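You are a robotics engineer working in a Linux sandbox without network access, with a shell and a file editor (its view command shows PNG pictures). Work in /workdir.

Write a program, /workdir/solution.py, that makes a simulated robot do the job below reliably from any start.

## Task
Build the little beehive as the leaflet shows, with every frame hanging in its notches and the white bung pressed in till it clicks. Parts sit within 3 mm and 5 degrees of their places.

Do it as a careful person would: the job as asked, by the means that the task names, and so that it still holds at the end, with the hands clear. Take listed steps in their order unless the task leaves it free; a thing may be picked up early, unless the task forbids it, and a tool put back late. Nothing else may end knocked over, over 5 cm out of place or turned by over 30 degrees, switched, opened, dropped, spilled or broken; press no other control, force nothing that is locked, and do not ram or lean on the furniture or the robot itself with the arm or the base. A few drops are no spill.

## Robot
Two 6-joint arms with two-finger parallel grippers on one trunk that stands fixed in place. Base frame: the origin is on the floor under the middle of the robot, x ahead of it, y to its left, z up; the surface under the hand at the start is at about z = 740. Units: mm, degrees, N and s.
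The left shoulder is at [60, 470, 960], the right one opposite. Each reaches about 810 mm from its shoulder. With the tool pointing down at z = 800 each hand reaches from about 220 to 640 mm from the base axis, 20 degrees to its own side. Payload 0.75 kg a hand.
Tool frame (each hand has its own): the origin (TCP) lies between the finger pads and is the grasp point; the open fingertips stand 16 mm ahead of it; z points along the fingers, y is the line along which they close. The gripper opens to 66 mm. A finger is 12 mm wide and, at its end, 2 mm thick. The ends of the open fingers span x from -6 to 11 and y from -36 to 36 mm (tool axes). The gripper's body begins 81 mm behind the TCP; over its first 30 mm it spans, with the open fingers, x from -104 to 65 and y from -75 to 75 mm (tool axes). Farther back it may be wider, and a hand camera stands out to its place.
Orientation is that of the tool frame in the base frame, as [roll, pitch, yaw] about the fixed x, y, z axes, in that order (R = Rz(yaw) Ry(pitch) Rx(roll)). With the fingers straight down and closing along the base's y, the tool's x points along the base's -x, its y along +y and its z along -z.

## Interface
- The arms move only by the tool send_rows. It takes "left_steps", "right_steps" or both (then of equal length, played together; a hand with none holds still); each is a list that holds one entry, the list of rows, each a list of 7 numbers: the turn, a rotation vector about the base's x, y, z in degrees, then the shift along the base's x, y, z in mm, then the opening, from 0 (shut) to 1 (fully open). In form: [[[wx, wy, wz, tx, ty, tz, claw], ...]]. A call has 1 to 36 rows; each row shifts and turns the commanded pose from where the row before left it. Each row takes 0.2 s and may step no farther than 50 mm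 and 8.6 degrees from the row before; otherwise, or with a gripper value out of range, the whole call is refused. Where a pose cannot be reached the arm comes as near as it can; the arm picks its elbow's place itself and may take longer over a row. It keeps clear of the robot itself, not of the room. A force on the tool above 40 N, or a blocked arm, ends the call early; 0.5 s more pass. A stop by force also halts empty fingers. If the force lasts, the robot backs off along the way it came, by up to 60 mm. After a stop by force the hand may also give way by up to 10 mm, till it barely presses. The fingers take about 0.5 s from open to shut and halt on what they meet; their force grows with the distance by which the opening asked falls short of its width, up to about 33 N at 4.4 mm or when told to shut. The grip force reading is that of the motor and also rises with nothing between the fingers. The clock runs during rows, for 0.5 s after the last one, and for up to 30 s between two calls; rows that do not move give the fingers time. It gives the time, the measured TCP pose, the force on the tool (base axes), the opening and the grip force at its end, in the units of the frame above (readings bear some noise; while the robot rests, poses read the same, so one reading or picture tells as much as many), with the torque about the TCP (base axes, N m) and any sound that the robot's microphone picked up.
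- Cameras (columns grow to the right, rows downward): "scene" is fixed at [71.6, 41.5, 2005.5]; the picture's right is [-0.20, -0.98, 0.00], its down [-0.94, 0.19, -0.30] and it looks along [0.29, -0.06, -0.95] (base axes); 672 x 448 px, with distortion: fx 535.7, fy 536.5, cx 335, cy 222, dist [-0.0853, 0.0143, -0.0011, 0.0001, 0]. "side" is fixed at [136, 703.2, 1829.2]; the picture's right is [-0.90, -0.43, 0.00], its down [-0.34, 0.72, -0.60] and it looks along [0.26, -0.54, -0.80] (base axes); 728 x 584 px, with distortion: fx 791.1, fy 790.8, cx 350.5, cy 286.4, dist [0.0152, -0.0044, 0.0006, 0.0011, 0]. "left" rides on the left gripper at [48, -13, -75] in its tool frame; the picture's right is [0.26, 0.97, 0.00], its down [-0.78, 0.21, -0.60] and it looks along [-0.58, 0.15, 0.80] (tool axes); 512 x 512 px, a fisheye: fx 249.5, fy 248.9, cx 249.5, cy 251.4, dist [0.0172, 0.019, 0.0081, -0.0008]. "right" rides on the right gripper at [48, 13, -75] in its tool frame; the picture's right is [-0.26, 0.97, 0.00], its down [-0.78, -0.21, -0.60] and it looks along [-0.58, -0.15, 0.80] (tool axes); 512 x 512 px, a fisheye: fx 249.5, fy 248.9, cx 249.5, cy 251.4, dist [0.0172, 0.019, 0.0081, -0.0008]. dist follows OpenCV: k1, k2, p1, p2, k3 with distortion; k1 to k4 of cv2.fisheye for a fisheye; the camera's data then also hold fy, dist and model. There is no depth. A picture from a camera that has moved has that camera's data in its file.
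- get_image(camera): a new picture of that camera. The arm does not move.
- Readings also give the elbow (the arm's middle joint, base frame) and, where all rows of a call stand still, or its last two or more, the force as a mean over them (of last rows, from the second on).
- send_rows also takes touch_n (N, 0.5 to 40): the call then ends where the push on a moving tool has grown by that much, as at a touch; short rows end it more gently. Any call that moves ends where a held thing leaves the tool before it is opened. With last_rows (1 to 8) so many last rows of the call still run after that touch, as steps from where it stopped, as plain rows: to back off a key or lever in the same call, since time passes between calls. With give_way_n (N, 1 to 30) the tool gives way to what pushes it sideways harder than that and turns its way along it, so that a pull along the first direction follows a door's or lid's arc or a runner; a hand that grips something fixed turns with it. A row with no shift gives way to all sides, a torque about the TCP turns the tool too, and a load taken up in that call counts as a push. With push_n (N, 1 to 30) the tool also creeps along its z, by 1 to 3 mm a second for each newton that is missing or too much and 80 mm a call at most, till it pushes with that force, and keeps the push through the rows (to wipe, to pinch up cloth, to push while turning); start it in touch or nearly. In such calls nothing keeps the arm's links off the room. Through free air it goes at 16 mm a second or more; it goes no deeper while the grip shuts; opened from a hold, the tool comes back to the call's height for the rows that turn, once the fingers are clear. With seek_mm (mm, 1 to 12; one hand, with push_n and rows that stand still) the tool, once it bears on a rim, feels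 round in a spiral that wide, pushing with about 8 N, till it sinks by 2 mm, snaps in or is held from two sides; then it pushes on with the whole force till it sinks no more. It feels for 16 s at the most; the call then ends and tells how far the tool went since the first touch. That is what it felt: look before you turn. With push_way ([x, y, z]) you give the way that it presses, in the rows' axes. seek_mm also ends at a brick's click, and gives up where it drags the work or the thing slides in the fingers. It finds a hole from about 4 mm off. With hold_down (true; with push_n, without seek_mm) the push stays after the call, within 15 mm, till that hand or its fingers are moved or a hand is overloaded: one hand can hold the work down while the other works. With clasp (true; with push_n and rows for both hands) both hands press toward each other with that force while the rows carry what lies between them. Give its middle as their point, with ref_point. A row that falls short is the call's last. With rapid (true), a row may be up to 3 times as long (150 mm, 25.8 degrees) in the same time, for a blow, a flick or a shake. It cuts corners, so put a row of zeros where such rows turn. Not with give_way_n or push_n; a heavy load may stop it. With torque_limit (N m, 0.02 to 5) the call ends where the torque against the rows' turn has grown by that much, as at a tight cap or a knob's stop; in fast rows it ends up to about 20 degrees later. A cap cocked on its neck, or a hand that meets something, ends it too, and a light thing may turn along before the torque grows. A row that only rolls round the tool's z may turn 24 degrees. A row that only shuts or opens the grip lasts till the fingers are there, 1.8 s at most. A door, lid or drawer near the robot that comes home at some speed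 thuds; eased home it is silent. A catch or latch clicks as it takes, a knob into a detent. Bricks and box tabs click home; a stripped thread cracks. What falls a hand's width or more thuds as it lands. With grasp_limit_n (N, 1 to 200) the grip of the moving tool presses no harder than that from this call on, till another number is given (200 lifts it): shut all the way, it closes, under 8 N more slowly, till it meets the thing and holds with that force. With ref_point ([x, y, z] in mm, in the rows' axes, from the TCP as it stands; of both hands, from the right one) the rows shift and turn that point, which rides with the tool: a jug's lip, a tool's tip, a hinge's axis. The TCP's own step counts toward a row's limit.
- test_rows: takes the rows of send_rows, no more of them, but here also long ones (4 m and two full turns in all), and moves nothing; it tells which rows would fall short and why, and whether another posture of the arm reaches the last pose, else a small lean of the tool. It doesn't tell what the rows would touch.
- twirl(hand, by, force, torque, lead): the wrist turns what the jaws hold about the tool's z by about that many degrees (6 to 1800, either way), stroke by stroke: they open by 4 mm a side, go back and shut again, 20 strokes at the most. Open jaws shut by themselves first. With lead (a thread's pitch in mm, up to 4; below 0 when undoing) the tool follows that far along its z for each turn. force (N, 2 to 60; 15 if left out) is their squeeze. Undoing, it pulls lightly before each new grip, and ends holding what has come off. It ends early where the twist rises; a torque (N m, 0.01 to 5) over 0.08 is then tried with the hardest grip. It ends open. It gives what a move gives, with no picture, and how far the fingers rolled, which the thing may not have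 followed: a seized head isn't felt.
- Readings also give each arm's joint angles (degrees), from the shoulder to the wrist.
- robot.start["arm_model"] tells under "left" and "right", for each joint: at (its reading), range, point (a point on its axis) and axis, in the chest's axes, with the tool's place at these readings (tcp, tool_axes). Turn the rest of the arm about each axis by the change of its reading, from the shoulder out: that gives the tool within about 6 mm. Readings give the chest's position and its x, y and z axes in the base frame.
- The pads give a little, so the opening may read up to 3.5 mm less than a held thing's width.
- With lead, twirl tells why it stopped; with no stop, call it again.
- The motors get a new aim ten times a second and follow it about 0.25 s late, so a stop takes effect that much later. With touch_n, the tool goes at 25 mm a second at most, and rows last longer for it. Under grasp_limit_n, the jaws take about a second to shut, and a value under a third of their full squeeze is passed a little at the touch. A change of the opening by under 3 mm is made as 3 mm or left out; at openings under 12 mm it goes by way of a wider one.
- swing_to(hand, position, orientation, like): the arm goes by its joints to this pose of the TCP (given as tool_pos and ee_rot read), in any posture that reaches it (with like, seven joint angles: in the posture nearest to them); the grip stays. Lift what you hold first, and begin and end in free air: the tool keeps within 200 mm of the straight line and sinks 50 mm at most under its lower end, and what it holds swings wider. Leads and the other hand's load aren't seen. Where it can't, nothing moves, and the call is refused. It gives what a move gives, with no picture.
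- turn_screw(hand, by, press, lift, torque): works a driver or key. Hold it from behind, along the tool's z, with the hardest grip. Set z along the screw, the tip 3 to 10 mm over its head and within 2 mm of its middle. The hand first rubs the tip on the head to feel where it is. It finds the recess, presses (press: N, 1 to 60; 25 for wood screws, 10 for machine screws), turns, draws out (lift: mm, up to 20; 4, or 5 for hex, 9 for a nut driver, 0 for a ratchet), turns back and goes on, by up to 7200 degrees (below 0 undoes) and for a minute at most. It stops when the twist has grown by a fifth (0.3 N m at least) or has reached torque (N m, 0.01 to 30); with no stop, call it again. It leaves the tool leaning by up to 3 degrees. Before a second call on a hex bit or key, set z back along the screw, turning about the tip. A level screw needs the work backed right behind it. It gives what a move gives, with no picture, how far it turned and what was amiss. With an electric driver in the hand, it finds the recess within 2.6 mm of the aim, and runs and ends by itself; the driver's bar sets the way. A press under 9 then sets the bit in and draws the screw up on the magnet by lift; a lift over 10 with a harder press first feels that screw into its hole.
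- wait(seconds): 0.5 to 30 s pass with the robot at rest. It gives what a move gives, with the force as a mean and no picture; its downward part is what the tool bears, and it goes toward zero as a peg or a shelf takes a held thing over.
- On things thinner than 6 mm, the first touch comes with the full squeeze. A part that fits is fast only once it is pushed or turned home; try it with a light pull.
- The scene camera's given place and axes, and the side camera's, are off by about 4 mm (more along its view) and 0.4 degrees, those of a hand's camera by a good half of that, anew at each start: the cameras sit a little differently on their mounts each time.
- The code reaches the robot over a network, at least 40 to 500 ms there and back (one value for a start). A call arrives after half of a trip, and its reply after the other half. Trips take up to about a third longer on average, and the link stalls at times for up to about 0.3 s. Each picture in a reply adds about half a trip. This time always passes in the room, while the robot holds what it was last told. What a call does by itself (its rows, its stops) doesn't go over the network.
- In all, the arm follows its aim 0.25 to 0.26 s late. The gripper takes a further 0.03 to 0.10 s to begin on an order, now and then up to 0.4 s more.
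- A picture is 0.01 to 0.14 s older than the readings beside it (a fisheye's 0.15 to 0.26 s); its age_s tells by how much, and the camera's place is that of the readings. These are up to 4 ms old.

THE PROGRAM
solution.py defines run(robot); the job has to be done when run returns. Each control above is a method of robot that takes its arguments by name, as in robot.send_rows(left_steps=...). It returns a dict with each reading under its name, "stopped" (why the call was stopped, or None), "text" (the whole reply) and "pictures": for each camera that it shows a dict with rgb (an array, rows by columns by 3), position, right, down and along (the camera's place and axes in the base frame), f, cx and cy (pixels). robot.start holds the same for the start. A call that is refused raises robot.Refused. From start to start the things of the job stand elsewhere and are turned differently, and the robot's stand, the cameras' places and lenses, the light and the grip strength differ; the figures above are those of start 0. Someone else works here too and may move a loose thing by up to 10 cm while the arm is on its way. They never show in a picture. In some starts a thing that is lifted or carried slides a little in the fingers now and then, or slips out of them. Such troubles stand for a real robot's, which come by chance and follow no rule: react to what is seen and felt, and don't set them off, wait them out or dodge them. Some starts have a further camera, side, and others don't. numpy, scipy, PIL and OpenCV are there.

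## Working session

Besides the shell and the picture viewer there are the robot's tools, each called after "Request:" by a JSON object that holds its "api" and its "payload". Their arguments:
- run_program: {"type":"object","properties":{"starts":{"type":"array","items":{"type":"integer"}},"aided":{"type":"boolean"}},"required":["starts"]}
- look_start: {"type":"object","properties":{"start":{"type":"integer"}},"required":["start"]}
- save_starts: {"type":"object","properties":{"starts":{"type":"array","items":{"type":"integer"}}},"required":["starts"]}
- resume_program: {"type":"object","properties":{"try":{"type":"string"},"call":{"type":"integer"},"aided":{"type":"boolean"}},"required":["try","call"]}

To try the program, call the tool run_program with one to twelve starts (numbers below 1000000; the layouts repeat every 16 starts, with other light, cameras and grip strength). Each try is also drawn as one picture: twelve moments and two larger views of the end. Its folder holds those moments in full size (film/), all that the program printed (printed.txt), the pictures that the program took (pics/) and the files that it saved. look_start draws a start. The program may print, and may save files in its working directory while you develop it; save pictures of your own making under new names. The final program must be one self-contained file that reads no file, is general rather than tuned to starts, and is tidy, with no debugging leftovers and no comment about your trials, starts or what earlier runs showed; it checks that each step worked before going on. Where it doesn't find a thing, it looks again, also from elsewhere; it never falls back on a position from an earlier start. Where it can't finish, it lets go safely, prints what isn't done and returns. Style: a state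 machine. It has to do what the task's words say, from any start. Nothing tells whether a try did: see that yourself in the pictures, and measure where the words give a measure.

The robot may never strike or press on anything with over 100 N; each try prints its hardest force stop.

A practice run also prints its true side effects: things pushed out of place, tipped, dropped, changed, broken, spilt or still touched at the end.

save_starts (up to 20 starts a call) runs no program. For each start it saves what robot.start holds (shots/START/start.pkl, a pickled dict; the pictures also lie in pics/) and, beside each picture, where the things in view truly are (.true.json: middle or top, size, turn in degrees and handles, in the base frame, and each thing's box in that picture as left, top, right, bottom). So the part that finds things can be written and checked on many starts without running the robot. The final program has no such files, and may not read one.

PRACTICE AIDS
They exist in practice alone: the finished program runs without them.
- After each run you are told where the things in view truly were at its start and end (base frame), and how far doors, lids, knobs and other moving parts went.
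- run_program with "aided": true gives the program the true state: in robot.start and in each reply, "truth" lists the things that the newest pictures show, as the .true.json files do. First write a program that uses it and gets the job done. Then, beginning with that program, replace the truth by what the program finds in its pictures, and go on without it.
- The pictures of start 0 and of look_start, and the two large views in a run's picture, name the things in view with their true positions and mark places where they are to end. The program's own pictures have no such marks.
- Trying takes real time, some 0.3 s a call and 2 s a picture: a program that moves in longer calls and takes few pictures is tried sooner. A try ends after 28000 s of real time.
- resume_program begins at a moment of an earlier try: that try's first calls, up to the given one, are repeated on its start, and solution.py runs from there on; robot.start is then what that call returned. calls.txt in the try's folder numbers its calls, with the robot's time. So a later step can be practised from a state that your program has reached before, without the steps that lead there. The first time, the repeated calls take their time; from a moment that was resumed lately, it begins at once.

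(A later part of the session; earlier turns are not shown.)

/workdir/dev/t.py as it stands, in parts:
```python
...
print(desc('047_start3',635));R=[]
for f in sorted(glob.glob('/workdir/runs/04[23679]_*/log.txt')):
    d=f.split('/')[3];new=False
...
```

View /workdir/dev/v301.png

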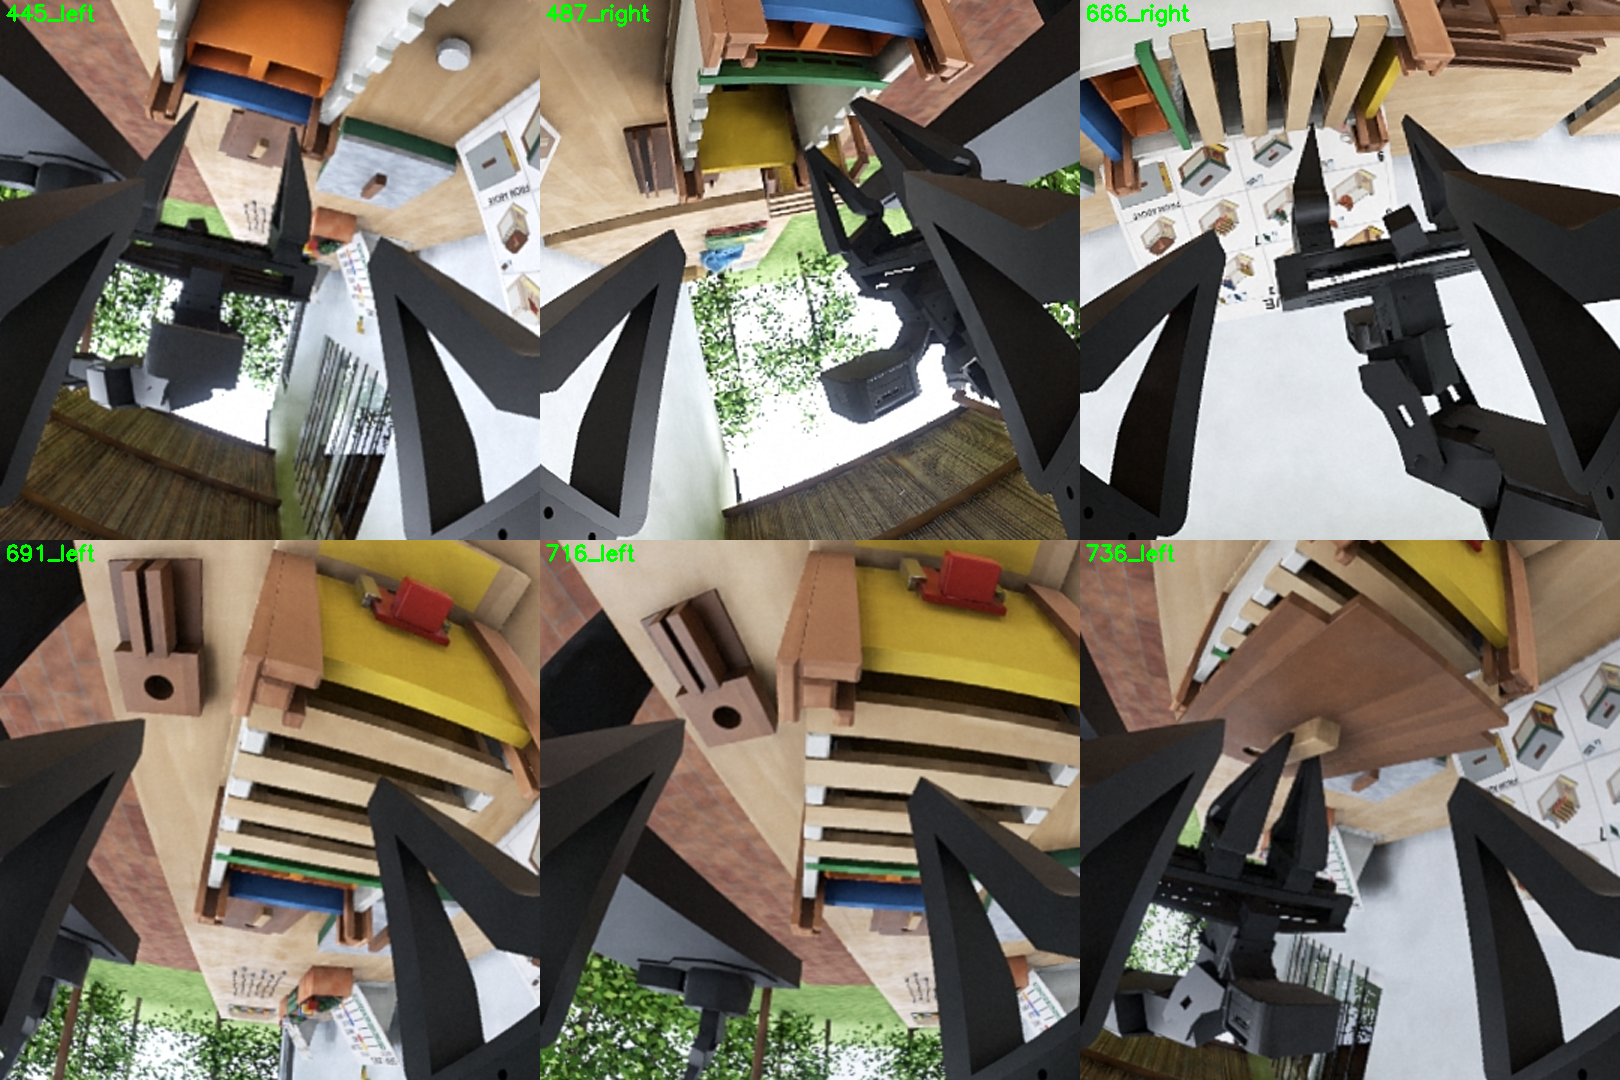

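```bash
cd /workdir/runs; grep -H "CHECK feeder" 04[0-9]*/log.txt 05*/log.txt | sed 's/_start/ /;s/\/log.txt//;s/  */ /g' | cut -c1-130 | tail -50; cat ../src/i_bench.py | head -215
```

```text
041 246:685 t1093 CHECK feeder [-0.0 0.0 0.9 -0.2 0.0 0.0] T-B [-0.5 -0.1 -0.9] tilt 0
043 264:405 t609 CHECK feeder [-0.1 0.5 1.4 0.2 -0.2 -0.1] 
043 266:422 t686 CHECK feeder [ 0.2 -0.2 1.5 0.1 -0.0 -0.0] 
043 267:467 t878 CHECK feeder [ 0.2 0.4 0.1 -0.1 0.2 -0.1] 
043 268:45 t106 CHECK feeder [ 0.2 0.1 -0.0 -0.0 0.0 0.2] 
043 268:500 t918 CHECK feeder [-0.1 -0.6 1.0 0.1 0.2 -0.1] 
043 269:366 t592 CHECK feeder [ 0.3 -0.6 1.5 0.1 0.4 0.1] 
043 270:461 t793 CHECK feeder [ 0.8 -0.2 1.5 -0.0 0.5 0.2] 
043 271:447 t788 CHECK feeder [0.5 0.2 0.3 0.1 0.1 0.3] 
043 272:352 t646 CHECK feeder [ 0.4 0.0 -0.0 0.0 0.0 0.4] 
043 272:540 t969 CHECK feeder [-0.2 -0.5 0.6 0.5 -0.0 0.0] 
043 273:389 t618 CHECK feeder [-0.2 -0.3 0.6 0.2 0.0 -0.2] 
043 274:53 t128 CHECK feeder [ 0.4 -0.5 0.0 0.0 -0.0 0.1] 
043 274:410 t745 CHECK feeder [-0.2 1.4 0.8 -0.3 0.2 -0.3] 
043 276:364 t629 CHECK feeder [ 0.0 -0.5 1.4 -0.2 0.2 0.2] 
046 10:728 t1542 CHECK feeder [-0.2 0.2 1.5 -0.3 0.0 0.3] T-B [-0.2 0.0 -1.5] tilt 0
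046 3:425 t755 CHECK feeder [ 0.2 -0.2 0.2 0.1 0.6 -0.2] T-B [-0.3 0.7 -0.2] tilt 0
046 9:535 t1036 CHECK feeder [ 0.6 -0.2 1.4 -0.2 0.4 -0.1] T-B [-0.0 0.1 -1.4] tilt 0
050 289:431 t837 CHECK feeder [-0.7 0.1 1.3 0.0 -0.3 -0.2] 
050 290:128 t261 CHECK feeder [-0.6 -0.6 -0.0 0.0 0.0 -0.3] 
050 290:464 t804 CHECK feeder [-0.1 -0.4 0.4 -0.0 -0.1 -0.2] 
050 291:405 t713 CHECK feeder [ 0.2 -0.0 0.3 -0.2 0.4 0.4] 
050 292:400 t690 CHECK feeder [-0.1 -0.6 0.9 0.3 0.3 0.4] 
050 293:493 t909 CHECK feeder [-0.1 0.4 0.3 -0.2 0.1 0.2] 
050 294:409 t660 CHECK feeder [-0.0 -0.2 1.4 0.3 0.0 -0.4] 
050 295:47 t124 CHECK feeder [ 0.5 -0.4 -0.0 0.0 0.0 0.6] 
050 295:498 t984 CHECK feeder [-0.1 -0.3 -0.2 0.1 0.1 -0.2] 
050 296:396 t811 CHECK feeder [ 0.2 0.4 1.1 -0.0 0.3 -0.2] 
050 297:418 t714 CHECK feeder [ 0.4 0.1 1.3 -0.0 0.1 0.0] 
050 298:370 t692 CHECK feeder [-0.6 0.6 1.5 -0.1 -0.2 -0.0] 
050 299:474 t767 CHECK feeder [ 0.4 -0.4 0.4 0.3 0.3 -0.1] 
050 300:45 t110 CHECK feeder [-0.4 0.3 -0.0 -0.0 0.0 0.3] 
050 300:805 t1370 CHECK feeder [0.7 0.1 0.3 0.2 0.1 0.3] 
052 19:343 t648 CHECK feeder [ 0.6 -0.8 0.4 0.1 0.6 -0.3] T-B [-0.8 -0.3 -0.4] tilt 0
052 19:479 t892 CHECK feeder [ 0.8 -0.6 0.7 -0.0 0.1 -0.4] T-B [-0.9 -0.0 -0.7] tilt 0
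052 20:387 t676 CHECK feeder [-0.0 -0.3 0.4 0.1 0.1 0.4] T-B [-0.5 -0.4 -0.4] tilt 0
052 20:511 t881 CHECK feeder [ 0.0 0.3 -0.4 0.0 -0.3 0.1] T-B [0.3 0.1 0.4] tilt 0
052 22:401 t644 CHECK feeder [-0.8 -0.0 1.9 0.1 -0.3 -0.1] T-B [-1.1 -0.4 -1.9] tilt 0
052 22:638 t983 CHECK feeder [ 0.0 0.1 0.6 0.1 -0.5 0.2] T-B [-0.4 -0.2 -0.6] tilt 0
052 24:414 t756 CHECK feeder [-0.5 0.4 1.1 -0.2 -0.4 -0.2] T-B [-0.9 0.5 -1.1] tilt 0
052 24:551 t999 CHECK feeder [0.8 0.1 0.6 0.1 0.8 0.1] T-B [-1.1 1.4 -0.6] tilt 0
052 26:371 t641 CHECK feeder [-0.6 -0.4 1.6 0.1 -0.3 -0.0] T-B [-1.0 1.2 -1.6] tilt 0
052 26:503 t856 CHECK feeder [-0.3 0.9 0.2 -0.3 -0.3 -0.1] T-B [-0.3 1.7 -0.2] tilt 0
052 27:431 t683 CHECK feeder [-0.1 0.4 0.1 -0.3 -0.0 -0.1] T-B [ 0.4 -1.1 -0.1] tilt 0
052 27:594 t932 CHECK feeder [ 0.3 0.4 0.9 -0.3 0.4 -0.0] T-B [-0.7 0.3 -0.9] tilt 0
052 27:1060 t1749 CHECK feeder [ 0.1 1.0 0.1 -0.5 -0.3 -0.1] T-B [-0.5 -0.2 -0.1] tilt 0
053 36:353 t599 CHECK feeder [ 0.3 -1.3 0.0 0.0 0.0 0.2] T-B [-1.8 1.0 0.1] tilt 0
053 38:612 t1260 CHECK feeder [-0.5 0.4 1.4 -0.2 -0.6 0.4] T-B [-0.2 0.5 -1.4] tilt 0
053 47:520 t1133 CHECK feeder [ 1.3 -0.7 -0.0 -0.0 0.0 -0.9] T-B [ 2.1 -1.4 -0.2] tilt 0
053 47:589 t1251 CHECK feeder [-0.2 0.4 0.2 0.1 0.4 0.0] T-B [-0.2 0.2 -0.2] tilt 0


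# ---------------------------------------------------------------------------------------------------- the workbench

# Things that stand on the table, the plainest to see first, with the parts that they hold at the outset.
STANDS = {
    'leaflet': [], 'roof': [],
    'rack': [('side wall', at(0, 0, 8)), ('side wall', at(0, 52, 8)), ('end wall', at(68, -52, 8)),
             ('entrance wall', at(-68, -52, 8))],
    'cradle': [('frame', at(x, 0, 110.3)) for x in (44, 0, -44, -88)] + [('excluder', at(88, 0, 110.3))],
    'crown board': [], 'feeder': [], 'floor': [], 'block': [('gate', at(-27.5, 0, 4))], 'bung': [],
}
ON_TABLE = np.array([1, 1, 0.03, 0.02, 0.02, 0.7])
IN_STAND = np.array([0.7, 0.7, 0.3, 1.0, 0.5, 0.4])
ABOVE_ALL = POST_TOP + 14      # a hand at this height clears things even where it doesn't know of them
ARM_DRIFT = np.array([0.3, 0.3, 0.4, 0.7, 0.7, 0.7])

# A frame may have moved by about this spread, round and along these axes, from where it was or from some guesses;
# they are tried till the pictures agree well enough.
Doubt = collections.namedtuple('Doubt', 'frame spread guesses axes enough', defaults=((), np.eye(4), GOOD_MATCH))

# How far from where it was, and how much turned, a thing is searched for, and what a find must be worth.
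Search = collections.namedtuple('Search', 'distance turn least')
ANYWHERE, ROUND_ABOUT, SHIFTED = Search(np.inf, 180, 1.8), Search(150, 180, 1.8), Search(140, 60, 2.6)


def rest_pose(body):
    return at(z=TABLE_Z + 2) @ turned(y=-60) if body.kind == 'leaflet' else at(z=TABLE_Z, yaw=yaw_of(body.pose))


class Bench:
    """The robot, what it believes about the table, and its ways of looking and of getting about."""

    def __init__(self, robot):
        self.robot, self.belief, self.rng = robot, Belief(), np.random.default_rng(0)
        trunk = Frame(self.belief, None, np.eye(4), (11, 7, 1, 0.01, 0.01, 0.3))
        self.arms = [Arm(robot, trunk, side) for side in SHOULDER]
        self.fixed_cameras = [name for name in ('scene', 'side') if name in robot.start['pictures']]
        self.cameras = {arm.side: arm.camera for arm in self.arms}
        for name in self.fixed_cameras:
            given = Picture.given_pose(robot.start['pictures'][name])
            self.cameras[name] = Camera(self.belief, None, given, (4, 4, 7, 0.35, 0.35, 0.35))
        self.bodies = []
        for kind, parts in STANDS.items():
            stand = Body(self.belief, kind)
            self.bodies += [stand] + [Body(self.belief, part, stand, T, IN_STAND) for part, T in parts]
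        self.hive = self.body('floor')
        self.table = table_outline(Picture(robot.start['pictures']['scene'], self.cameras['scene']))
        self.doubtful, self.hole_votes = [], 0

    def body(self, kind):
        return next(body for body in self.bodies if body.kind == kind)

    def other(self, arm):
        return self.arms[arm is self.arms[0]]

    def nearest_arm(self, spot):
        return min(self.arms, key=lambda arm: norm(arm.shoulder.pose[:3, 3] - spot))

    def roots(self):
        return [body for body in self.bodies if body.parent is None]

    def group(self, root):
        return [body for body in self.bodies if body.rides_on(root)]

    def besides(self, *roots):
        return [body for body in self.bodies if body.found and not any(map(body.rides_on, roots))]

    def obstacles(self, *roots):
        return placed(self.besides(*roots)) + [(shape_of(kind), np.eye(4)) for kind in ('table', 'trunk')]

    # ------------------------------------------------------------------------------------------------ looking

    def picture(self, name):
        shot = self.robot.get_image(camera=name)['pictures'][name]
        for arm in self.arms:
            if arm.side == name:
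                arm.read(Picture.given_pose(shot) @ inverse(CAMERA_MOUNT[name]))
        dev_snap(self, 'm')  # DEV
        return self.mask_hands(Picture(shot, self.cameras[name]))

    def mask_hands(self, picture):
        for arm in self.arms:
            if arm.camera is picture.camera:
                picture.reveal_beside(apply(inverse(arm.camera.pose), self.other(arm).spine()), 90)
                for side, cuts in itertools.product((-1, 1), zip(FINGER_CUTS[1:], FINGER_CUTS[2:])):
                    corners = [(x, side * (arm.width / 2 + y), z)
                               for z, *spans in cuts for x in spans[:2] for y in spans[2:]]
                    picture.hide(apply(inverse(arm.camera.local), corners))
        return picture

    def match(self, *pictures):
        """Matches pictures one after the other; each body keeps its tally over all of them."""
        bodies, tallies = self.besides(), []
        standing = self.besides(self.body('leaflet'), *(arm.tool for arm in self.arms))
        for picture in pictures:
            Sighting(picture, bodies).match_bodies(self.rng)
            self.orient_crown(picture)
            picture.camera.shown, picture.camera.match = shown(standing), agreement(standing)
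            tallies.append([(body.shown, body.match) for body in bodies])
        for body, (counts, matches) in zip(bodies, np.transpose(tallies, (1, 2, 0))):
            body.shown, body.match = counts.sum(), counts @ matches / max(counts.sum(), 1)

    def orient_crown(self, picture):
        """The crown board's ends look alike but for the hole, so each picture votes on where that is."""
        crown, eye = self.body('crown board'), inverse(picture.camera.pose)
        if crown.parent or crown.match < GOOD_MATCH:
            return
        patch = np.array(list(itertools.product(np.arange(-14, 15, 2) + HOLE_X, range(-14, 15, 2), [5.8])))
        points = apply(eye @ crown.pose, np.vstack([patch, patch * (-1, 1, 1)]))
        depths = cast(unit(points), placed(self.besides(crown), eye))[0]
        if picture.shows(points).all() and (depths > norm(points, axis=1)).all():
            pixels = np.float32(picture.project(points).reshape(2, -1, 2))
            logs = cv2.remap(picture.logs, pixels, None, cv2.INTER_LINEAR)
            with_hole, without = norm(tones(logs).std(1) * (1, 3, 3), axis=1)
            self.hole_votes += np.log(with_hole / without) * picture.focal[0] / norm(points[0])
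            if self.hole_votes < 0:
                crown.put(None, crown.local @ turned(z=180), 4 * ON_TABLE)
            self.hole_votes = 0.8 * abs(self.hole_votes)

    def look(self, eyes, *doubts):
        """Matches new pictures of some hands' cameras. Where they don't agree, the doubts are tried one by one."""
        pictures = [self.picture(arm.side) for arm in eyes]
        for arm, picture in zip(eyes, pictures):
            if not arm.camera.checked and arm.width > FULL_OPENING - 0.5:
                arm.camera.checked = Sighting(picture, [arm.tool]).match_fingers(self.rng)
        before = self.belief.save()
        self.match(*pictures)
        tests = [(doubt, self.group(doubt.frame)) for doubt in doubts]
        drifts = [(Doubt(arm.joints, ARM_DRIFT, [np.eye(4)] * 3), [arm.camera])
                  for arm in eyes if arm.camera.match < GOOD_MATCH]
        for doubt, judged in sorted(drifts + tests, key=lambda test: test[0].frame.parent is not None):
            before = self.rematch(pictures, before, doubt, judged)
        for arm in eyes:
            arm.calibrated |= arm.camera.match > GOOD_MATCH and arm.camera.shown > 150
            if not arm.calibrated:
                self.belief.restore(before)
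        dev_match(self, *pictures)  # DEV
        return pictures[-1]

    def rematch(self, pictures, before, doubt, judged):
        """Matches pictures anew from each guess till the judged things agree. Gives the belief that led to the best."""
        best = agreement(judged), before, self.belief.save()
        for number, guess in enumerate([np.eye(4), *doubt.guesses]):
            if best[0] > doubt.enough + 0.15 * (number == 0) or shown(judged) < 20:
                break
            self.belief.restore(before)
            doubt.frame.local = doubt.frame.local @ doubt.axes @ guess @ inverse(doubt.axes)
            doubt.frame.loosen(doubt.spread, doubt.axes)
            start = self.belief.save()
            self.match(*(pictures if number % 2 else pictures[::-1]))
            luck = (1 + 2 * bool(number)) / max(shown(judged), 1)
            if agreement(judged) - luck > max(best[0] + 0.06, GOOD_MATCH - 0.05):
                best = agreement(judged), start, self.belief.save()
            self.belief.restore(best[2])
        return best[1]

    def agreement(self, root):
        return agreement(self.group(root))

    def sees(self, root):
        return any(agreement(bodies) > GOOD_MATCH + 2 / max(shown(bodies), 1) for bodies in ([root], self.group(root)))

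    def find(self, picture, roots, search=ANYWHERE):
        """Searches a picture for things that stand on the table, and gives those that it found."""
        finder, found = Finder(picture, self.table, self.rng), []
        finder.leave_out(self.besides(*roots))
        for root in roots:
            rest, group, saved, trials = rest_pose(root), self.group(root), self.belief.save(), []
            turn = 30 if root.kind == 'leaflet' else search.turn        # a leaflet faces its reader
            results = finder.find(placed(group, rest @ inverse(root.pose)), root.pose[:2, 3], search.distance, turn)
            results = dev_find(root, results)  # DEV
            for score, shift in results:
                root.put(None, shift @ rest, 4 * ON_TABLE)
                root.loosen(np.r_[np.ptp(root.shape.bounds, axis=0)[:2] / 25, 0, 0, 0, 0])
                Sighting(picture, group).match_bodies(self.rng)
                trials.append((score + 3 * self.agreement(root), root.local))
                self.belief.restore(saved)
            worth, place = max(trials, key=lambda trial: trial[0], default=(0, None))
            if worth > search.least:
                root.put(None, place, 4 * ON_TABLE)
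                finder.leave_out(group)
                found.append(root)
                for body in group:
                    body.found, root.fallen = True, False
        self.match(picture)
        dev_match(self, picture)  # DEV
        return found

    def locate(self, root):
        """Looks for a thing from ever more places, till a hand's camera has confirmed it."""
        def confirmed(side=(0, 0)):
            picture = self.inspect(self.nearest_arm(root.pose[:3, 3]), root, side)
            return self.sees(root) or self.find(picture, [root], ROUND_ABOUT) and self.sees(root)

        last = root.pose
        if self.trace(root) if root.fallen else root.found and confirmed():
            return
        for name in self.fixed_cameras:
            self.park_both()
            if self.find(self.picture(name), [root]) and (confirmed(unit(self.rng.normal(size=2))) or confirmed()):
                return
        for y, x in itertools.product((0, 250, -250, -500), (380, 600)):
            arm = self.nearest_arm((x, y, TABLE_Z))
            self.post(arm, self.view_of(arm, np.array([x, y, TABLE_Z + 100]), root))
            if self.find(self.look([arm]), [root]) and confirmed():
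                return
        is_part = any(seat.kind == root.kind for seat in LEAFLET)
        root.local, root.fallen, root.found = last, is_part, root.found and not is_part
        raise Lost(f'the {root.kind} is nowhere to be seen')

    def trace(self, part):
        """Searches round where a fallen part was, with one more view each time, till it is clear how it lies."""
        part.found, finder = False, FallFinder(part, self.besides(part), self.rng)
        self.park_both()
```

```bash
cd /workdir/runs; for f in 0[2-5]*/log.txt; do grep -q DROP $f && continue; awk -v F=${f%/*} '/== /{s=$4" "$5" "$6} /TROUBLE.*(left the tool|slipped out)/{print F, s, $5, $11}' $f; done | awk '{print}' | tail -50; grep -c "left the tool" 045*/printed.txt; sed -n 215,400p ../src/i_bench.py
```

```text
022_start147 insert frame  the 
022_start147 carry roof  the 
022_start148 carry feeder  the 
022_start148 carry bung  the 
022_start148 carry roof  the 
022_start150 insert entrance wall the 
022_start150 carry gate  the 
022_start150 carry feeder  the 
022_start150 carry excluder  the 
022_start150 insert roof  the 
022_start152 insert gate  the 
022_start152 carry feeder  the 
022_start152 carry excluder  the 
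022_start154 carry end wall the 
022_start154 carry frame  the 
022_start154 carry crown board the 
022_start154 carry bung  the 
022_start154 insert bung  the 
022_start155 insert side wall the 
022_start155 slide_hive end wall right 11
022_start155 carry feeder  the 
028_start197 slide_hive side wall right 6
028_start197 take excluder left left 7
034_start208 carry side wall left 7
034_start211 carry crown board right 4
041_start237 take end wall left 8
041_start237 take feeder right right 6
041_start240 carry end wall left 5
041_start246 carry crown board right 5
041_start246 take crown board right 8
043_start265 carry side wall left 12
043_start267 take end wall left 8
043_start267 take excluder left left 7
046_start5 carry end wall left 5
050_start293 carry end wall left 5
050_start293 carry excluder  left 4
050_start300 carry crown board right 6
045_start277/printed.txt:0
045_start278/printed.txt:0
045_start279/printed.txt:1
045_start280/printed.txt:0
045_start281/printed.txt:0
045_start282/printed.txt:0
045_start283/printed.txt:0
045_start284/printed.txt:0
045_start285/printed.txt:0
045_start286/printed.txt:0
045_start287/printed.txt:0
045_start288/printed.txt:0
        self.park_both()
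        for picture in map(self.picture, self.fixed_cameras):
            self.match(picture)
            finder.clues.append(Clues(picture, finder.others, self.table))
        part.local = finder.by_colour()[0]
        for number, bearing in enumerate((90, -90, 0, 45, -45, 120, -120)):
            spot = (part.pose @ part.shape.centre)[:3, 3]
            side = apply(turned(z=bearing), unit(self.nearest_arm(spot).shoulder.pose[:3, 3] - spot))
            arm = self.nearest_arm(spot + 150 * side)
            self.post(arm, self.view_of(arm, spot, part, side=2 * side[:2], nearest=150 + int(part.shape.size / 4)))
            for body in self.besides(self.hive):
                knocked = clearance(spot[None], placed([body]), 100) < 100
                body.loosen(3 * knocked * (IN_STAND if body.parent else ON_TABLE))
            finder.clues.append(Clues(self.look([arm]), finder.others, self.table))
            match = finder.settle() if number else 0
            dev_trace(self, finder, match)  # DEV
            if number > 1 and match > 0.78 - 0.045 * number:
                part.found = True
                self.note_rest(part)
                break
        return part.found

    def note_rest(self, part):
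        """A fallen part may stand on the table like any other, or rest on the hive and ride with it."""
        if max(apart(part.pose, flat(part.pose, TABLE_Z))) < 2.5:
            part.put(None, flat(part.pose, TABLE_Z), ON_TABLE)
            part.fallen = False
        elif margin_in(outline(self.hive.shape, self.hive.pose), apply(part.pose, part.shape.edge)[:, :2], 2).any():
            part.hand_to(self.hive)

    def confirm(self, arm, body, least=GOOD_MATCH - 0.05):
        """Makes sure, from where the hand is, that a thing is still in its place."""
        saved, before, root = self.belief.save(), body.pose, body.root
        doubts = [Doubt(root, 5 * ON_TABLE)]
        root.loosen(2 * ON_TABLE)
        if body is not root:
            body.loosen(0.5 * IN_STAND)
            doubts.append(Doubt(body, 4 * IN_STAND, [turned(x=-7.5), turned(x=7.5), at(-12), at(12)]))
        self.look([arm], *doubts)
        if max(self.agreement(root), body.match) < least or root.shown > 50 and root.match < least - 0.1:
            self.belief.restore(saved)
            self.doubtful.append(root)
            raise Setback(f'the {body.kind} is not where it was')
        distance, angle = apart(before, body.pose)
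        if distance > 12 or angle > 6 and body.kind != 'bung':
            raise Setback(f'the {body.kind} has moved')

    def view_of(self, arm, spot, root, keep_from=(), side=(0, 0), nearest=150, lowest=ABOVE_ALL):
        """A tool pose from which the arm's camera sees a spot on a thing, if it can from a side (a level direction)."""
        toward = spot[:2] - arm.shoulder.pose[:2, 3]
        bearing = np.degrees(np.arctan2(toward[1], toward[0]))
        views = []
        for swing, tilt, distance in itertools.product(range(-75, 76, 15), (15, 30, 42, 54), range(nearest, 450, 30)):
            T = at(yaw=bearing + swing) @ turned(y=180 - tilt)
            T[:3, 3] = spot - apply(T, CAMERA_MOUNT[arm.side][:3, 3] + distance * unit(np.array([-0.2, 0, 1])))
            askew = unit(T[:2, 2]) @ side
            views.append((distance / 100 + abs(tilt - 45) / 40 + askew + 0.5 * effort(arm.posture(T)), T))
        hands = [(shape_of('hand'), T) for T in (self.other(arm).tool.pose, *keep_from)]
        things, screens = self.obstacles(arm.tool), placed(self.besides(root, *(each.tool for each in self.arms)))
        sights, best = spot + np.array(list(itertools.product((-30, 0, 30), (-30, 0, 30), [0]))), (np.inf, None)
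        for cost, T in sorted(views, key=lambda view: view[0]):
            if cost >= best[0]:
                break
            points, eye = apply(T, hand_skin(FULL_OPENING)), apply(T, CAMERA_MOUNT[arm.side][:3, 3])
            if points[:, 2].min() < TABLE_Z + lowest:
                continue
            depth = cast(unit(sights - eye), [(shape, pose(-eye) @ S) for shape, S in screens])[0]
            cost += 4 * np.mean(depth < norm(sights - eye, axis=1))
            if (cost < best[0] and clearance(points, things, 40) >= 40 and clearance(points, hands, 55) >= 55
                    and (not self.other(arm).load or self.route(arm, T) is not None)):
                best = cost, T
        if best[1] is None:
            raise Setback(f'the {arm.side} hand finds no place to look from')
        return best[1]

    # ------------------------------------------------------------------------------------------------ getting about

    def route(self, arm, goal, margin=22):
        """Postures that lift the hand and its load, cross over everything and come down on the goal; else None."""
        start, points = arm.tool.pose, hand_skin(round(max(arm.opening, arm.width)))
        if arm.load:
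            points = np.vstack([points, apply(arm.load.local, skin(arm.load.kind, 20))])
        other = self.other(arm).tool
        things = self.obstacles(arm.tool, other)
        hand = [(shape_of('hand'), other.pose)] + placed(self.group(other))
        berth = clearance(apply(start, points), hand, margin + 18) - 5
        inward = unit((arm.shoulder.pose - start)[:2, 3])
        for retreat, height in itertools.product((0, 90), (ABOVE_ALL, 165, 205, 250, 135, 30)):
            A, B = (arm.within_reach(at(z=max(0, TABLE_Z + height - apply(T, points)[:, 2].min())) @ T)
                    for T in (start, goal))
            back = at(*retreat * inward) @ A
            for crossing in arm.crossings(back, B):
                up, down = arm.line(A, spacing=35), arm.line(goal, start=B, spacing=30)
                path = np.vstack([up, arm.line(back, start=A, spacing=35)[:-1], crossing[1:], down])
                path[:, 4] = np.minimum(path[:, 4], max(122, arm.joints.reading[4], path[-1, 4]))     # the load may tip
                if strain(path).max() < max(1.15, strain(path[0]) + 0.1) and abs(np.diff(path, axis=0)).max() < 25:
                    swept = np.array([apply(arm.pose_at(q), points) for q in path])
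                    if (all(clearance(moment, things, margin) >= margin for moment in swept[len(up) - 1:-len(down)])
                            and all(clearance(moment, hand, berth) >= berth for moment in swept)):
                        return path
        return None

    def go(self, arm, goal, margins=(22, 10)):
        """Takes the roomiest route to a goal. False if none is free."""
        for margin in margins:
            path = self.route(arm, goal, margin)
            if path is not None:
                arm.follow(path)
                return True
        return False

    def travel(self, arm, goal):
        """Goes to a goal, and parks the other hand first if that is in the way."""
        if not self.go(arm, goal, [22]):
            if not self.other(arm).load:
                self.park(self.other(arm))
            if not self.go(arm, goal):
                raise Setback(f'the {arm.side} hand finds no free way')

    def is_parked(self, arm):
        return abs(arm.joints.reading - arm.parked).max() < 6

    def park(self, arm):
        """Parks a hand, and the other one first if that is empty and in the way."""
        def parks(each):
            return self.is_parked(each) or self.go(each, each.pose_at(each.parked))

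        if not (parks(arm) or not self.other(arm).load and parks(self.other(arm)) and parks(arm)):
            raise Setback(f'the {arm.side} hand finds no free way out')

    def park_both(self):
        for arm in self.arms:
            self.park(arm)

    def post(self, arm, goal):
        arm.opening = FULL_OPENING
        self.travel(arm, goal)

    def inspect(self, arm, body, side=(0, 0), doubts=()):
        corners = np.vstack([apply(part.pose, part.shape.corners) for part in self.group(body)])
        self.post(arm, self.view_of(arm, (corners.min(0) + corners.max(0)) / 2, body.root, side=side))
        return self.look([arm], *doubts)
```

```bash
cd /workdir/runs/057_start312/pics; python3 -c "
import cv2,numpy as np
n=['406_right','408_right','411_right']
im=[cv2.putText(cv2.imread(x+'.png'),x,(5,20),0,.7,(0,255,0),2) for x in n]
cv2.imwrite('/workdir/dev/v312.png',np.hstack(im))"; cat /workdir/src/f_arm.py
```

```text
# ---------------------------------------------------------------------------------------------------- arms

class Setback(Exception):
    """A step did not work as meant."""


class Lost(Setback):
    """A thing that the job needs can't be found or taken."""


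FULL_OPENING = 66.0
FINGERTIP = np.array([3.4, 0, 15.7])
PAD = pose(FINGERTIP - (0, 0, 8))
# Cuts through a finger: z, x from, x to, how far the inner face stands back, how far the outer one stands out.
FINGER_CUTS = np.array([(-73, -23, 22, 5, 29), (-51, -29, 28, 4, 26), (-34, -22, 19, 3, 23), (-16, -15, 15, 2, 16.5),
                        (0, -8, 11, 1, 8.5), (15.8, -2, 9, 0, 2)])
MODELS['hand'] = [box('robot', (-40, 24), 78, (-104, -73)), box('robot', (-40, 24), 45, (-230, -104)),
                  box('robot', (-116, -40), 23, (-138, -96)), box('robot', (24, 64), 24, (-92, -72)),
                  box('robot', 26, 32, (-73, -34)), box('robot', 16, 22, (-34, -8)),
                  box('robot', (-6, 10), 12, (-8, 16))]


@functools.lru_cache(None)
def skin(kind, step=9):
    """Points all over a model, to test it against others."""
    shape, points = shape_of(kind), []
    for middle, half, is_round in zip(shape.middle, shape.half, shape.round):
        grid = np.array(list(itertools.product(*(np.linspace(-1, 1, int(2 * h / step) + 2) for h in half))))
        grid = grid[abs(grid).max(1) == 1]
        if is_round:
            grid[:, :2] /= np.maximum(norm(grid[:, :2], axis=1, keepdims=True), 1)
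        points.append(middle + half * grid)
    return np.vstack(points)


@functools.lru_cache(None)
def hand_skin(opening):
    """Points all over the gripper at this opening, in the tool's axes."""
    body, camera = skin('hand', 16), skin('hand', 5)
    points = [*body[body[:, 2] < -70], *camera[(camera[:, 0] > 30) & (camera[:, 2] > -75)]]
    for z in np.r_[np.linspace(15.8, -10, 9), np.linspace(-16, -70, 9)]:
        low, high, inner, outer = (np.interp(z, FINGER_CUTS[:, 0], column) for column in FINGER_CUTS.T[1:])
        across = [(x, outer) for x in np.linspace(low, high, int((high - low) / 6) + 2)]
        across += itertools.product((low, high), np.linspace(inner, outer, int((outer - inner) / 6) + 2)[:-1])
        points += [(x, side * (opening / 2 + y), z) for x, y in across for side in (-1, 1)]
    return np.array(points)


def tool_pose(tip, yaw, tilt):
    """The tool with its fingertips here, pointing down and tilted toward the yaw, its camera underneath."""
    return at(*tip, yaw) @ turned(y=180 - tilt) @ pose(-FINGERTIP)


def burden(q, load):
    """A measure of the torque that an arm in these postures and its load put on the shoulder."""
    elbow = UPPER_ARM * np.sin(np.radians(q[..., 1] + ELBOW_SET))
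    wrist = FOREARM * np.sin(np.radians(q[..., 1] + q[..., 2]))
    return 2.9 * elbow + 1.7 * wrist + 0.09 * (WEIGHT.get(load.kind, 0) if load else 0) * (elbow + wrist + 100)


class Arm:
    """One arm. It is steered by joint angles, with the lead that each joint's friction asks for."""
    WOBBLE = np.array([0.25, 0.25, 0.25, 0.08, 0.08, 0.08])
    STICKY = np.array([0, 1, 1, 0, 0, 0])
    FRICTION = np.array([(-0.1, -0.41, -0.5, -0.05, -0.11, -0.06), (0.1, 0.45, 0.48, 0.05, 0.11, 0.06)])
    # More lead for each 100 mm of lever by which the wrist and the tool weigh on a joint.
    ARM_SAG = np.array([(0, 0.355, 0, 0, 0, 0), (0, 0.11, 0.15, 0, 0, 0)])
    HAND_SAG = np.array([(0, 0.094, 0.035, 0.22, 0.11, 0), (0, 0.04, 0.026, 0.22, 0.12, 0)])
    RANGE = (-173, -102, 23, -173, -103, -173), (173, 69.5, 176, 173, 125, 173)

    def __init__(self, robot, trunk, side):
        self.robot, self.side, belief = robot, side, trunk.belief
        self.shoulder = Frame(belief, trunk, pose(SHOULDER[side]), (3, 2, 2, 0.4, 0.4, 0.01))
        self.joints = Joints(belief, self.shoulder)
        self.tool = Frame(belief, self.joints, np.eye(4), self.WOBBLE)
        self.camera = Camera(belief, self.tool, CAMERA_MOUNT[side], (2.5, 2.5, 2.5, 0.25, 0.25, 0.25))
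        self.opening, self.load, self.grip, self.way_out = FULL_OPENING, None, None, UP
        self.parked = np.array([20 if side == 'left' else -20, -15, 100, 0, 75, 0])
        self.command, self.command_known = None, False
        self.learnt, self.drift, self.urge = np.zeros((2, 6)), np.zeros(6), np.zeros(6)
        self.clicks, self.calibrated = 0, False
        self.note(robot.start)

    def note(self, reply):
        turn = Rotation.from_euler('xyz', reply[self.side + '_ee_rot'], degrees=True).as_rotvec(degrees=True)
        self.read(pose(reply[self.side + '_tool_pos'], turn))
        self.width, self.force = reply[self.side + '_gripper_width'], np.array(reply[self.side + '_contact_force'])
        self.clicks += any(sound in str(reply.get('heard')) for sound in ('snap', 'click'))
        return reply

    def read(self, T):
        q = joints_for(inverse(pose(SHOULDER[self.side])) @ T)
        kept = np.exp(-abs(q - self.joints.reading).max() / 4)
        P, slot = self.tool.belief.covariance, self.tool.slot
        P[slot] *= kept
        P[:, slot] *= kept
        self.tool.local = between(np.eye(4), self.tool.local, kept)
        self.tool.loosen(self.WOBBLE * np.sqrt(1 - kept ** 2))
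        self.joints.read(q)

    def as_read(self, q):
        return pose(SHOULDER[self.side]) @ links(q)[-1]

    def pose_at(self, q):
        return self.shoulder.pose @ links(q + self.joints.error)[-1] @ self.tool.local

    def spine(self):
        """Points along the arm, from the shoulder to the tool."""
        joints = apply(self.shoulder.pose, [T[:3, 3] for T in links(self.joints.reading)])
        return np.linspace(joints[:-1], joints[1:], 6).reshape(-1, 3)

    def posture(self, T):
        """The readings at which the tool truly has these poses."""
        return joints_for(inverse(self.shoulder.pose) @ T @ inverse(self.tool.local)) - self.joints.error

    def leads(self, q):
        """How far the command must lie from the reading to turn each joint down (row 0) or up (row 1)."""
        chain, weight = np.array(links(q)), WEIGHT.get(self.load.kind, 0.3) if self.load else 0
        outward = np.cross((0, 0, -0.01), np.einsum('nij,nj->ni', chain[:, :3, :3], JOINT_AXES))
        wrist, tool = (((end - chain)[:, :3, 3] * outward).sum(1) for end in chain[-2:])
        return self.learnt + self.drift + self.FRICTION - wrist * self.ARM_SAG - tool * self.HAND_SAG * (1 + weight / 2)

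    def swing(self, q):
        """Goes to a posture by the robot's own planner, which also sets the command afresh."""
        T = self.as_read(q)
        angles = Rotation.from_matrix(T[:3, :3]).as_euler('xyz', degrees=True)
        mirror = -1 if self.side == 'left' else 1
        like = np.insert(q * (mirror, 1, 1, mirror, 1, mirror), 2, 0)
        self.note(self.robot.swing_to(hand=self.side, position=T[:3, 3].tolist(), orientation=angles.tolist(),
                                      like=like.tolist()))
        self.command, self.command_known, self.urge = T, True, np.zeros(6)

    def send(self, rows):
        rows = [[*map(float, row), self.opening / FULL_OPENING] for row in rows]
        for first in range(0, len(rows), 36):
            reply = self.note(self.robot.send_rows(**{self.side + '_steps': [rows[first:first + 36]]}))
            trouble = reply['stopped'] or next((key for key in reply if 'out of reach' in key), None)
            if trouble:
                self.command, self.command_known, self.urge = self.as_read(self.joints.reading), False, np.zeros(6)
                raise Setback(f'the {self.side} arm stopped: {trouble}')

    def order(self):
        return joints_for(inverse(pose(SHOULDER[self.side])) @ self.command)

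    def rows_to(self, order, step=45):
        """Rows that move the command to these joint angles. A burdened shoulder can lift only slowly."""
        order = np.clip(order + self.urge, *self.RANGE)
        T, rows = self.as_read(order), []
        distance, angle = apart(self.command, T)
        lift = (self.order()[1] - order[1]) / np.interp(burden(order, self.load), (900, 1330, 1470), (5, 1.4, 0.2))
        for left in range(int(max(distance / step, angle / 8.4, lift)) + 1, 0, -1):
            here = self.command[:3, 3]      # the robot takes a row to 0.01 degrees and 0.1 mm
            turn, shift = np.round(turn_of(T @ inverse(self.command)) / left, 2), np.round((T[:3, 3] - here) / left, 1)
            self.command = pose(here + shift, turn) @ pose(-here) @ self.command
            rows.append(np.r_[turn, shift])
        return rows

    def follow(self, postures, urge=None):
        """Passes through postures and comes to rest softly. In touch with something, each joint is urged on
        by so many degrees; in free air the joints' friction is learnt on the way."""
        start = here = self.joints.reading
        order = self.order() - self.urge
        self.urge = np.zeros(6) if urge is None else urge
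        self.drift = self.drift * np.exp(-abs(postures[-1] - start).max() / 15)
        before, last = [start, *postures][-2:]
        way, rows = np.zeros(6, int), []
        for q in (*postures[:-1], 0.7 * last + 0.3 * before, last):
            moves = abs(q - here) > 0.01
            way, here = np.where(moves, np.sign(q - here), way), np.where(moves, q, here)
            lead = np.where(way < 0, *self.leads(q))
            if not rows:
                rows = self.rows_to(np.where(moves, start + lead, order))      # takes up the slack first
            order = np.where(moves, q + lead, order)
            rows += self.rows_to(order)
        hold = order + self.STICKY * abs(way) * 0.6 * (self.leads(last).mean(0) - lead)
        self.send(rows + [np.zeros(6)] * 2 + self.rows_to(order if self.urge.any() else hold))
        surprise = np.clip(order - self.joints.reading - lead, -0.8, 0.8) * abs(way)
        if urge is None:
            self.learnt = self.learnt + 0.08 * surprise * np.array([way < 0, way > 0])
            self.drift = self.drift + 0.25 * surprise

    def relax(self):
        """Stays where it is and presses on nothing."""
        self.urge = np.zeros(6)
        self.send(self.rows_to(self.joints.reading + self.leads(self.joints.reading).mean(0), 15))

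    def line(self, *poses, start=None, spacing=15):
        """Postures along straight lines through true tool poses."""
        path = []
        for A, B in zip((self.tool.pose if start is None else start, *poses), poses):
            distance, angle = apart(A, B)
            path += [between(A, B, part) for part in np.linspace(0, 1, int((distance + 3 * angle) / spacing) + 2)[1:]]
        return self.posture(np.array(path))

    def within_reach(self, T):
        """The pose, drawn level toward the shoulder if it is too far."""
        wrist = apply(T, (0, 0, -HAND)) - self.shoulder.pose[:3, 3]
        excess = norm(wrist[:2]) - np.sqrt(max(597 ** 2 - wrist[2] ** 2, 0))
        return at(*-max(excess, 0) * unit(wrist[:2])) @ T

    def eased(self, T):
        """The tool pose, swivelled round the pads as little as the arm needs to take it up."""
        poses = np.array([T @ PAD @ turned(y=angle) @ inverse(PAD) for angle in sorted(range(-12, 13), key=abs)])
        return poses[np.maximum(strain(self.posture(poses)), 1.08).argmin()]

    def can_follow(self, path):
        """Whether postures are safe to pass; a nearly straight wrist is, so long as no joint has to whirl."""
        q = np.vstack([self.joints.reading, path])
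        smooth = q[1:, 4].min() > 4 and abs(np.diff(q, axis=0)).max() < 25
        q[:, 4] = np.maximum(q[:, 4], 14)
        return smooth and strain(q[1:]).max() < max(1.18, strain(q[0]))

    def crossings(self, A, B):
        """Two ways from pose A to pose B: one that keeps a load upright, and one straight through the joints."""
        first, last = self.posture(A), self.posture(B)
        change = abs(last - first)
        parts = np.linspace(0, 1, int(max(norm(change[:3] / (4.2, 4.2, 6.5)), norm(change[3:]) / 8)) + 2)
        straight = first + parts[:, None] * (last - first)
        headings = [wrap(yaw_of(T @ turned(z=90)) - 90 - q[0]) + q[0] for T, q in ((A, first), (B, last))]
        upright, ends = [], [turned(z=-heading) @ T for heading, T in zip(headings, (A, B))]
        for part, q in zip(parts, straight):
            T = turned(z=np.interp(part, (0, 1), headings)) @ between(*ends, part)
            T[:3, 3] = apply(self.pose_at(q), (0, 0, -HAND)) + HAND * T[:3, 2]
            upright.append(T)
        return self.posture(np.array(upright)), straight

    def step_to(self, frame, goal):
        """The posture that brings a pose riding with the tool near its goal, sparing the joints that stick most."""
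        tolerance = np.array([0.4, 0.4, 1.0, 0.6, 0.6, 0.25])
        miss, options = inverse(frame) @ goal, []
        miss = np.r_[miss[:3, 3], turn_of(miss)] / tolerance
        for shoulder, elbow in itertools.product((0, 1), repeat=2):
            J = adjoint(inverse(frame)) @ self.joints.own_motion() / tolerance[:, None] * (1, shoulder, elbow, 1, 1, 1)
            step = np.linalg.solve(J.T @ J + 0.1 * np.eye(6), J.T @ miss)
            options.append((norm(miss - J @ step) ** 2 + 1.5 * shoulder + 0.8 * elbow, step))
        return self.joints.reading + min(options, key=lambda option: option[0])[1]

    def guide(self, local, goal, free=True, insist=False, within=0.6):
        """Moves an upright frame that rides with the tool straight to a goal. Insisting adds to the last push."""
        friction = self.learnt, self.drift
        if self.load and not free:
            goal = self.eased(goal @ inverse(local)) @ local
        for attempt in range(4 if free else 1):
            frame = self.tool.pose @ local
            (distance, angle), miss = apart(frame, goal), (goal - frame)[:3, 3]
            if attempt and miss[2] < -6:        # something is in the way
                self.learnt, self.drift = friction
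                return
            if attempt and norm(miss / (within, within, 2.5)) < 1 and angle < 1:
                return
            far = distance + 3 * angle > 8
            path = self.line(goal @ inverse(local), spacing=8) if far else [self.step_to(frame, goal)]
            if not self.can_follow(path):
                raise Setback(f'the {self.side} arm is at the end of its reach')
            self.follow(path, None if free else self.urge + insist * (path[-1] - self.joints.reading))

    def push(self, local, goal, least=-np.inf):
        """Pushes a frame that rides with the tool down on a goal, harder and harder, till something has clicked
        and the push has reached the least force."""
        for _ in range(20):
            if self.clicks and self.force[2] >= least or norm(self.force) > 34:
                return
            height = (self.tool.pose @ local - goal)[2, 3]
            self.guide(local, at(z=max(height - 3, -5)) @ goal, free=False, insist=True)

    def rise(self, distance, direction=UP):
        self.follow(self.line(self.within_reach(pose(distance * direction) @ self.tool.pose), spacing=10))

    def holds(self):
        return self.width > max(self.grip.width - 5, 0.5)

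    def open_to(self, opening):
        self.opening = float(np.clip(opening, 0, FULL_OPENING))
        self.send([np.zeros(6)] * 3)
```

View /workdir/dev/v312.png

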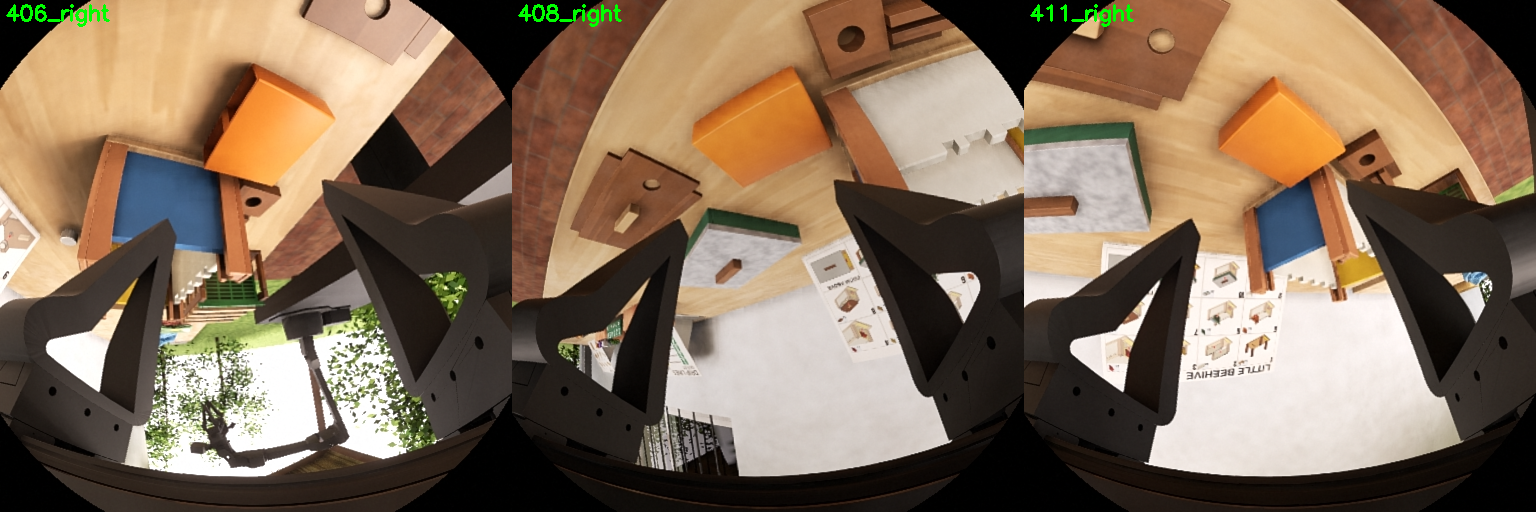

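```bash
cd /workdir/dev; ls ../runs/052_start22 | sed 's/[0-9]*\.pkl//' | sort | uniq -c | tr '\n' ' '; ls ../runs/050_start291 | sed 's/[0-9]*\.pkl//' | sort | uniq -c| tr '\n' ' '; cat sp.py; cat tu.py; sed -n 1,12p fin.py; grep -n "class Body" -A48 ../src/c_belief.py
```

```text
      1 calibrate       1 calls.txt      16 carry      23 check      27 choose       1 draw_near       1 film       1 film.png       1 finish       2 follow_fall       2 hold_out       1 index.npy      14 insert       1 log.txt     461 m       1 pick_up       1 pics       1 press       1 printed.txt       1 rec       3 recover      21 release       2 seek       2 slide_hive       1 solution.py       1 survey      17 take       7 true_up       1 calibrate       1 calls.txt      14 carry      15 check      16 choose       1 film       1 film.png       1 finish      14 insert       1 log.txt     345 m       1 pics       1 press       1 printed.txt       1 rec      14 release       1 slide_hive       1 solution.py       1 survey      14 take """sp.py run n... : pictures with overlay"""
from sn import *
A=[]
for n in sys.argv[2:]:
    J,P=shot(sys.argv[1],int(n));A.append(draw(J,P,(0,0,512,512) if P.fisheye else (130,0,578,448),w=int(os.environ.get('W',420))))
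show(A,int(os.environ.get('C',3)))
from sn import *
import glob
for d in sorted(glob.glob('/workdir/runs/%s_start*'%sys.argv[1])):
    seen={}
    for f in sorted(glob.glob(d+'/choose*.pkl')):
        J=Up(open(f,'rb')).load();J.truings=collections.Counter()
        for seat,p in J.fitted.items():
            x,y=(p.local-seat.poses[0])[:2,3]
            if p.kind in LOOSE and abs(y)>1.3 and np.hypot(x,y)>1.9 and len(J.fitted)<12:
                w=J.way_to_true(seat,p);k=LEAFLET.index(seat)
                seen.setdefault(k,[]).append('%s/%d(%.1f,%.1f)%s'%(f[-8:-4],len(J.fitted),x,y,w and '%s%.0f'%(w.arm.side[0],np.degrees(np.arccos(-w.grip.tool[2,2])))))
    for k,v in seen.items(): print(d[-3:],k,*v)
"""fin.py file : each line 'start | kind x y z yaw; ...'"""
import sys,numpy as np
SEAT={'s':[(0,62,802),(0,-62,802)],'e':[(107,0,802)],'n':[(-111,0,802)],'w':[(x,0,809) for x in(24,-10,-44,-78)],'q':[(48,0,803)],'f':[(77,0,794)],'g':[(-124,0,778)],'c':[(0,0,863)],'r':[(0,0,876)],'b':[(76,0,862)]}
YAW={'s':(0,360),'e':(-90,180),'n':(-90,360),'w':(0,180),'q':(0,180),'f':(0,180),'g':(-90,360),'c':(0,360),'r':(0,180),'b':(0,1)}
N={'s':2,'w':4}
for line in open(sys.argv[1]):
    s,rest=line.split('|');it=[(p.split()[0],*map(float,p.split()[1:])) for p in rest.split(';')]
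    _,x,y,z,a=it[0];c,sn=np.cos(np.radians(a)),np.sin(np.radians(a));o=np.array([x+20*c,y+20*sn]);worst=(0,'');wa=(0,'')
    for k,x,y,z,b in it[1:]:
        d=np.array([x,y])-o;p=np.array([c*d[0]+sn*d[1],-sn*d[0]+c*d[1],z]);e=min(np.linalg.norm(p-q) for q in SEAT[k]);worst=max(worst,(round(float(e),1),k))
        m=YAW[k][1];wa=max(wa,(abs((b-a-YAW[k][0]+m/2)%m-m/2),k))
    print(s,'worst mm',worst,'deg',wa,'not listed:',[k for k in SEAT if sum(i[0]==k for i in it[1:])<N.get(k,1)])
138:class Body(Frame):
139-    """A thing of the kit. Of its edge samples, the last picture should have shown so many, and this part did match."""
140-
141-    def __init__(self, belief, kind, parent=None, local=None, spread=(0,) * 6):
142-        super().__init__(belief, parent, at(z=TABLE_Z) if local is None else local, spread)
143-        self.kind, self.shape, self.home = kind, shape_of(kind), (self.parent, self.local)
144-        self.found, self.fallen, self.shown, self.match = False, False, 0, 0
145-
146-    @property
147-    def root(self):
148-        return self.parent.root if isinstance(self.parent, Body) else self
149-
150-    def lifted(self, T, height):
151-        """A part is drawn out of its slot along its own z, and picked straight up if it has fallen."""
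152-        return at(z=height) @ T if self.fallen else T @ at(z=height)
153-
154-
155-def shown(bodies):
156-    return sum(body.shown for body in bodies)
157-
158-
159-def agreement(bodies):
160-    """What part of the edges of some bodies the last picture confirmed."""
161-    return sum(body.match * body.shown for body in bodies) / max(shown(bodies), 1)
162-
163-
164-def placed(bodies, T=np.eye(4)):
165-    return [(body.shape, T @ body.pose) for body in bodies]
```

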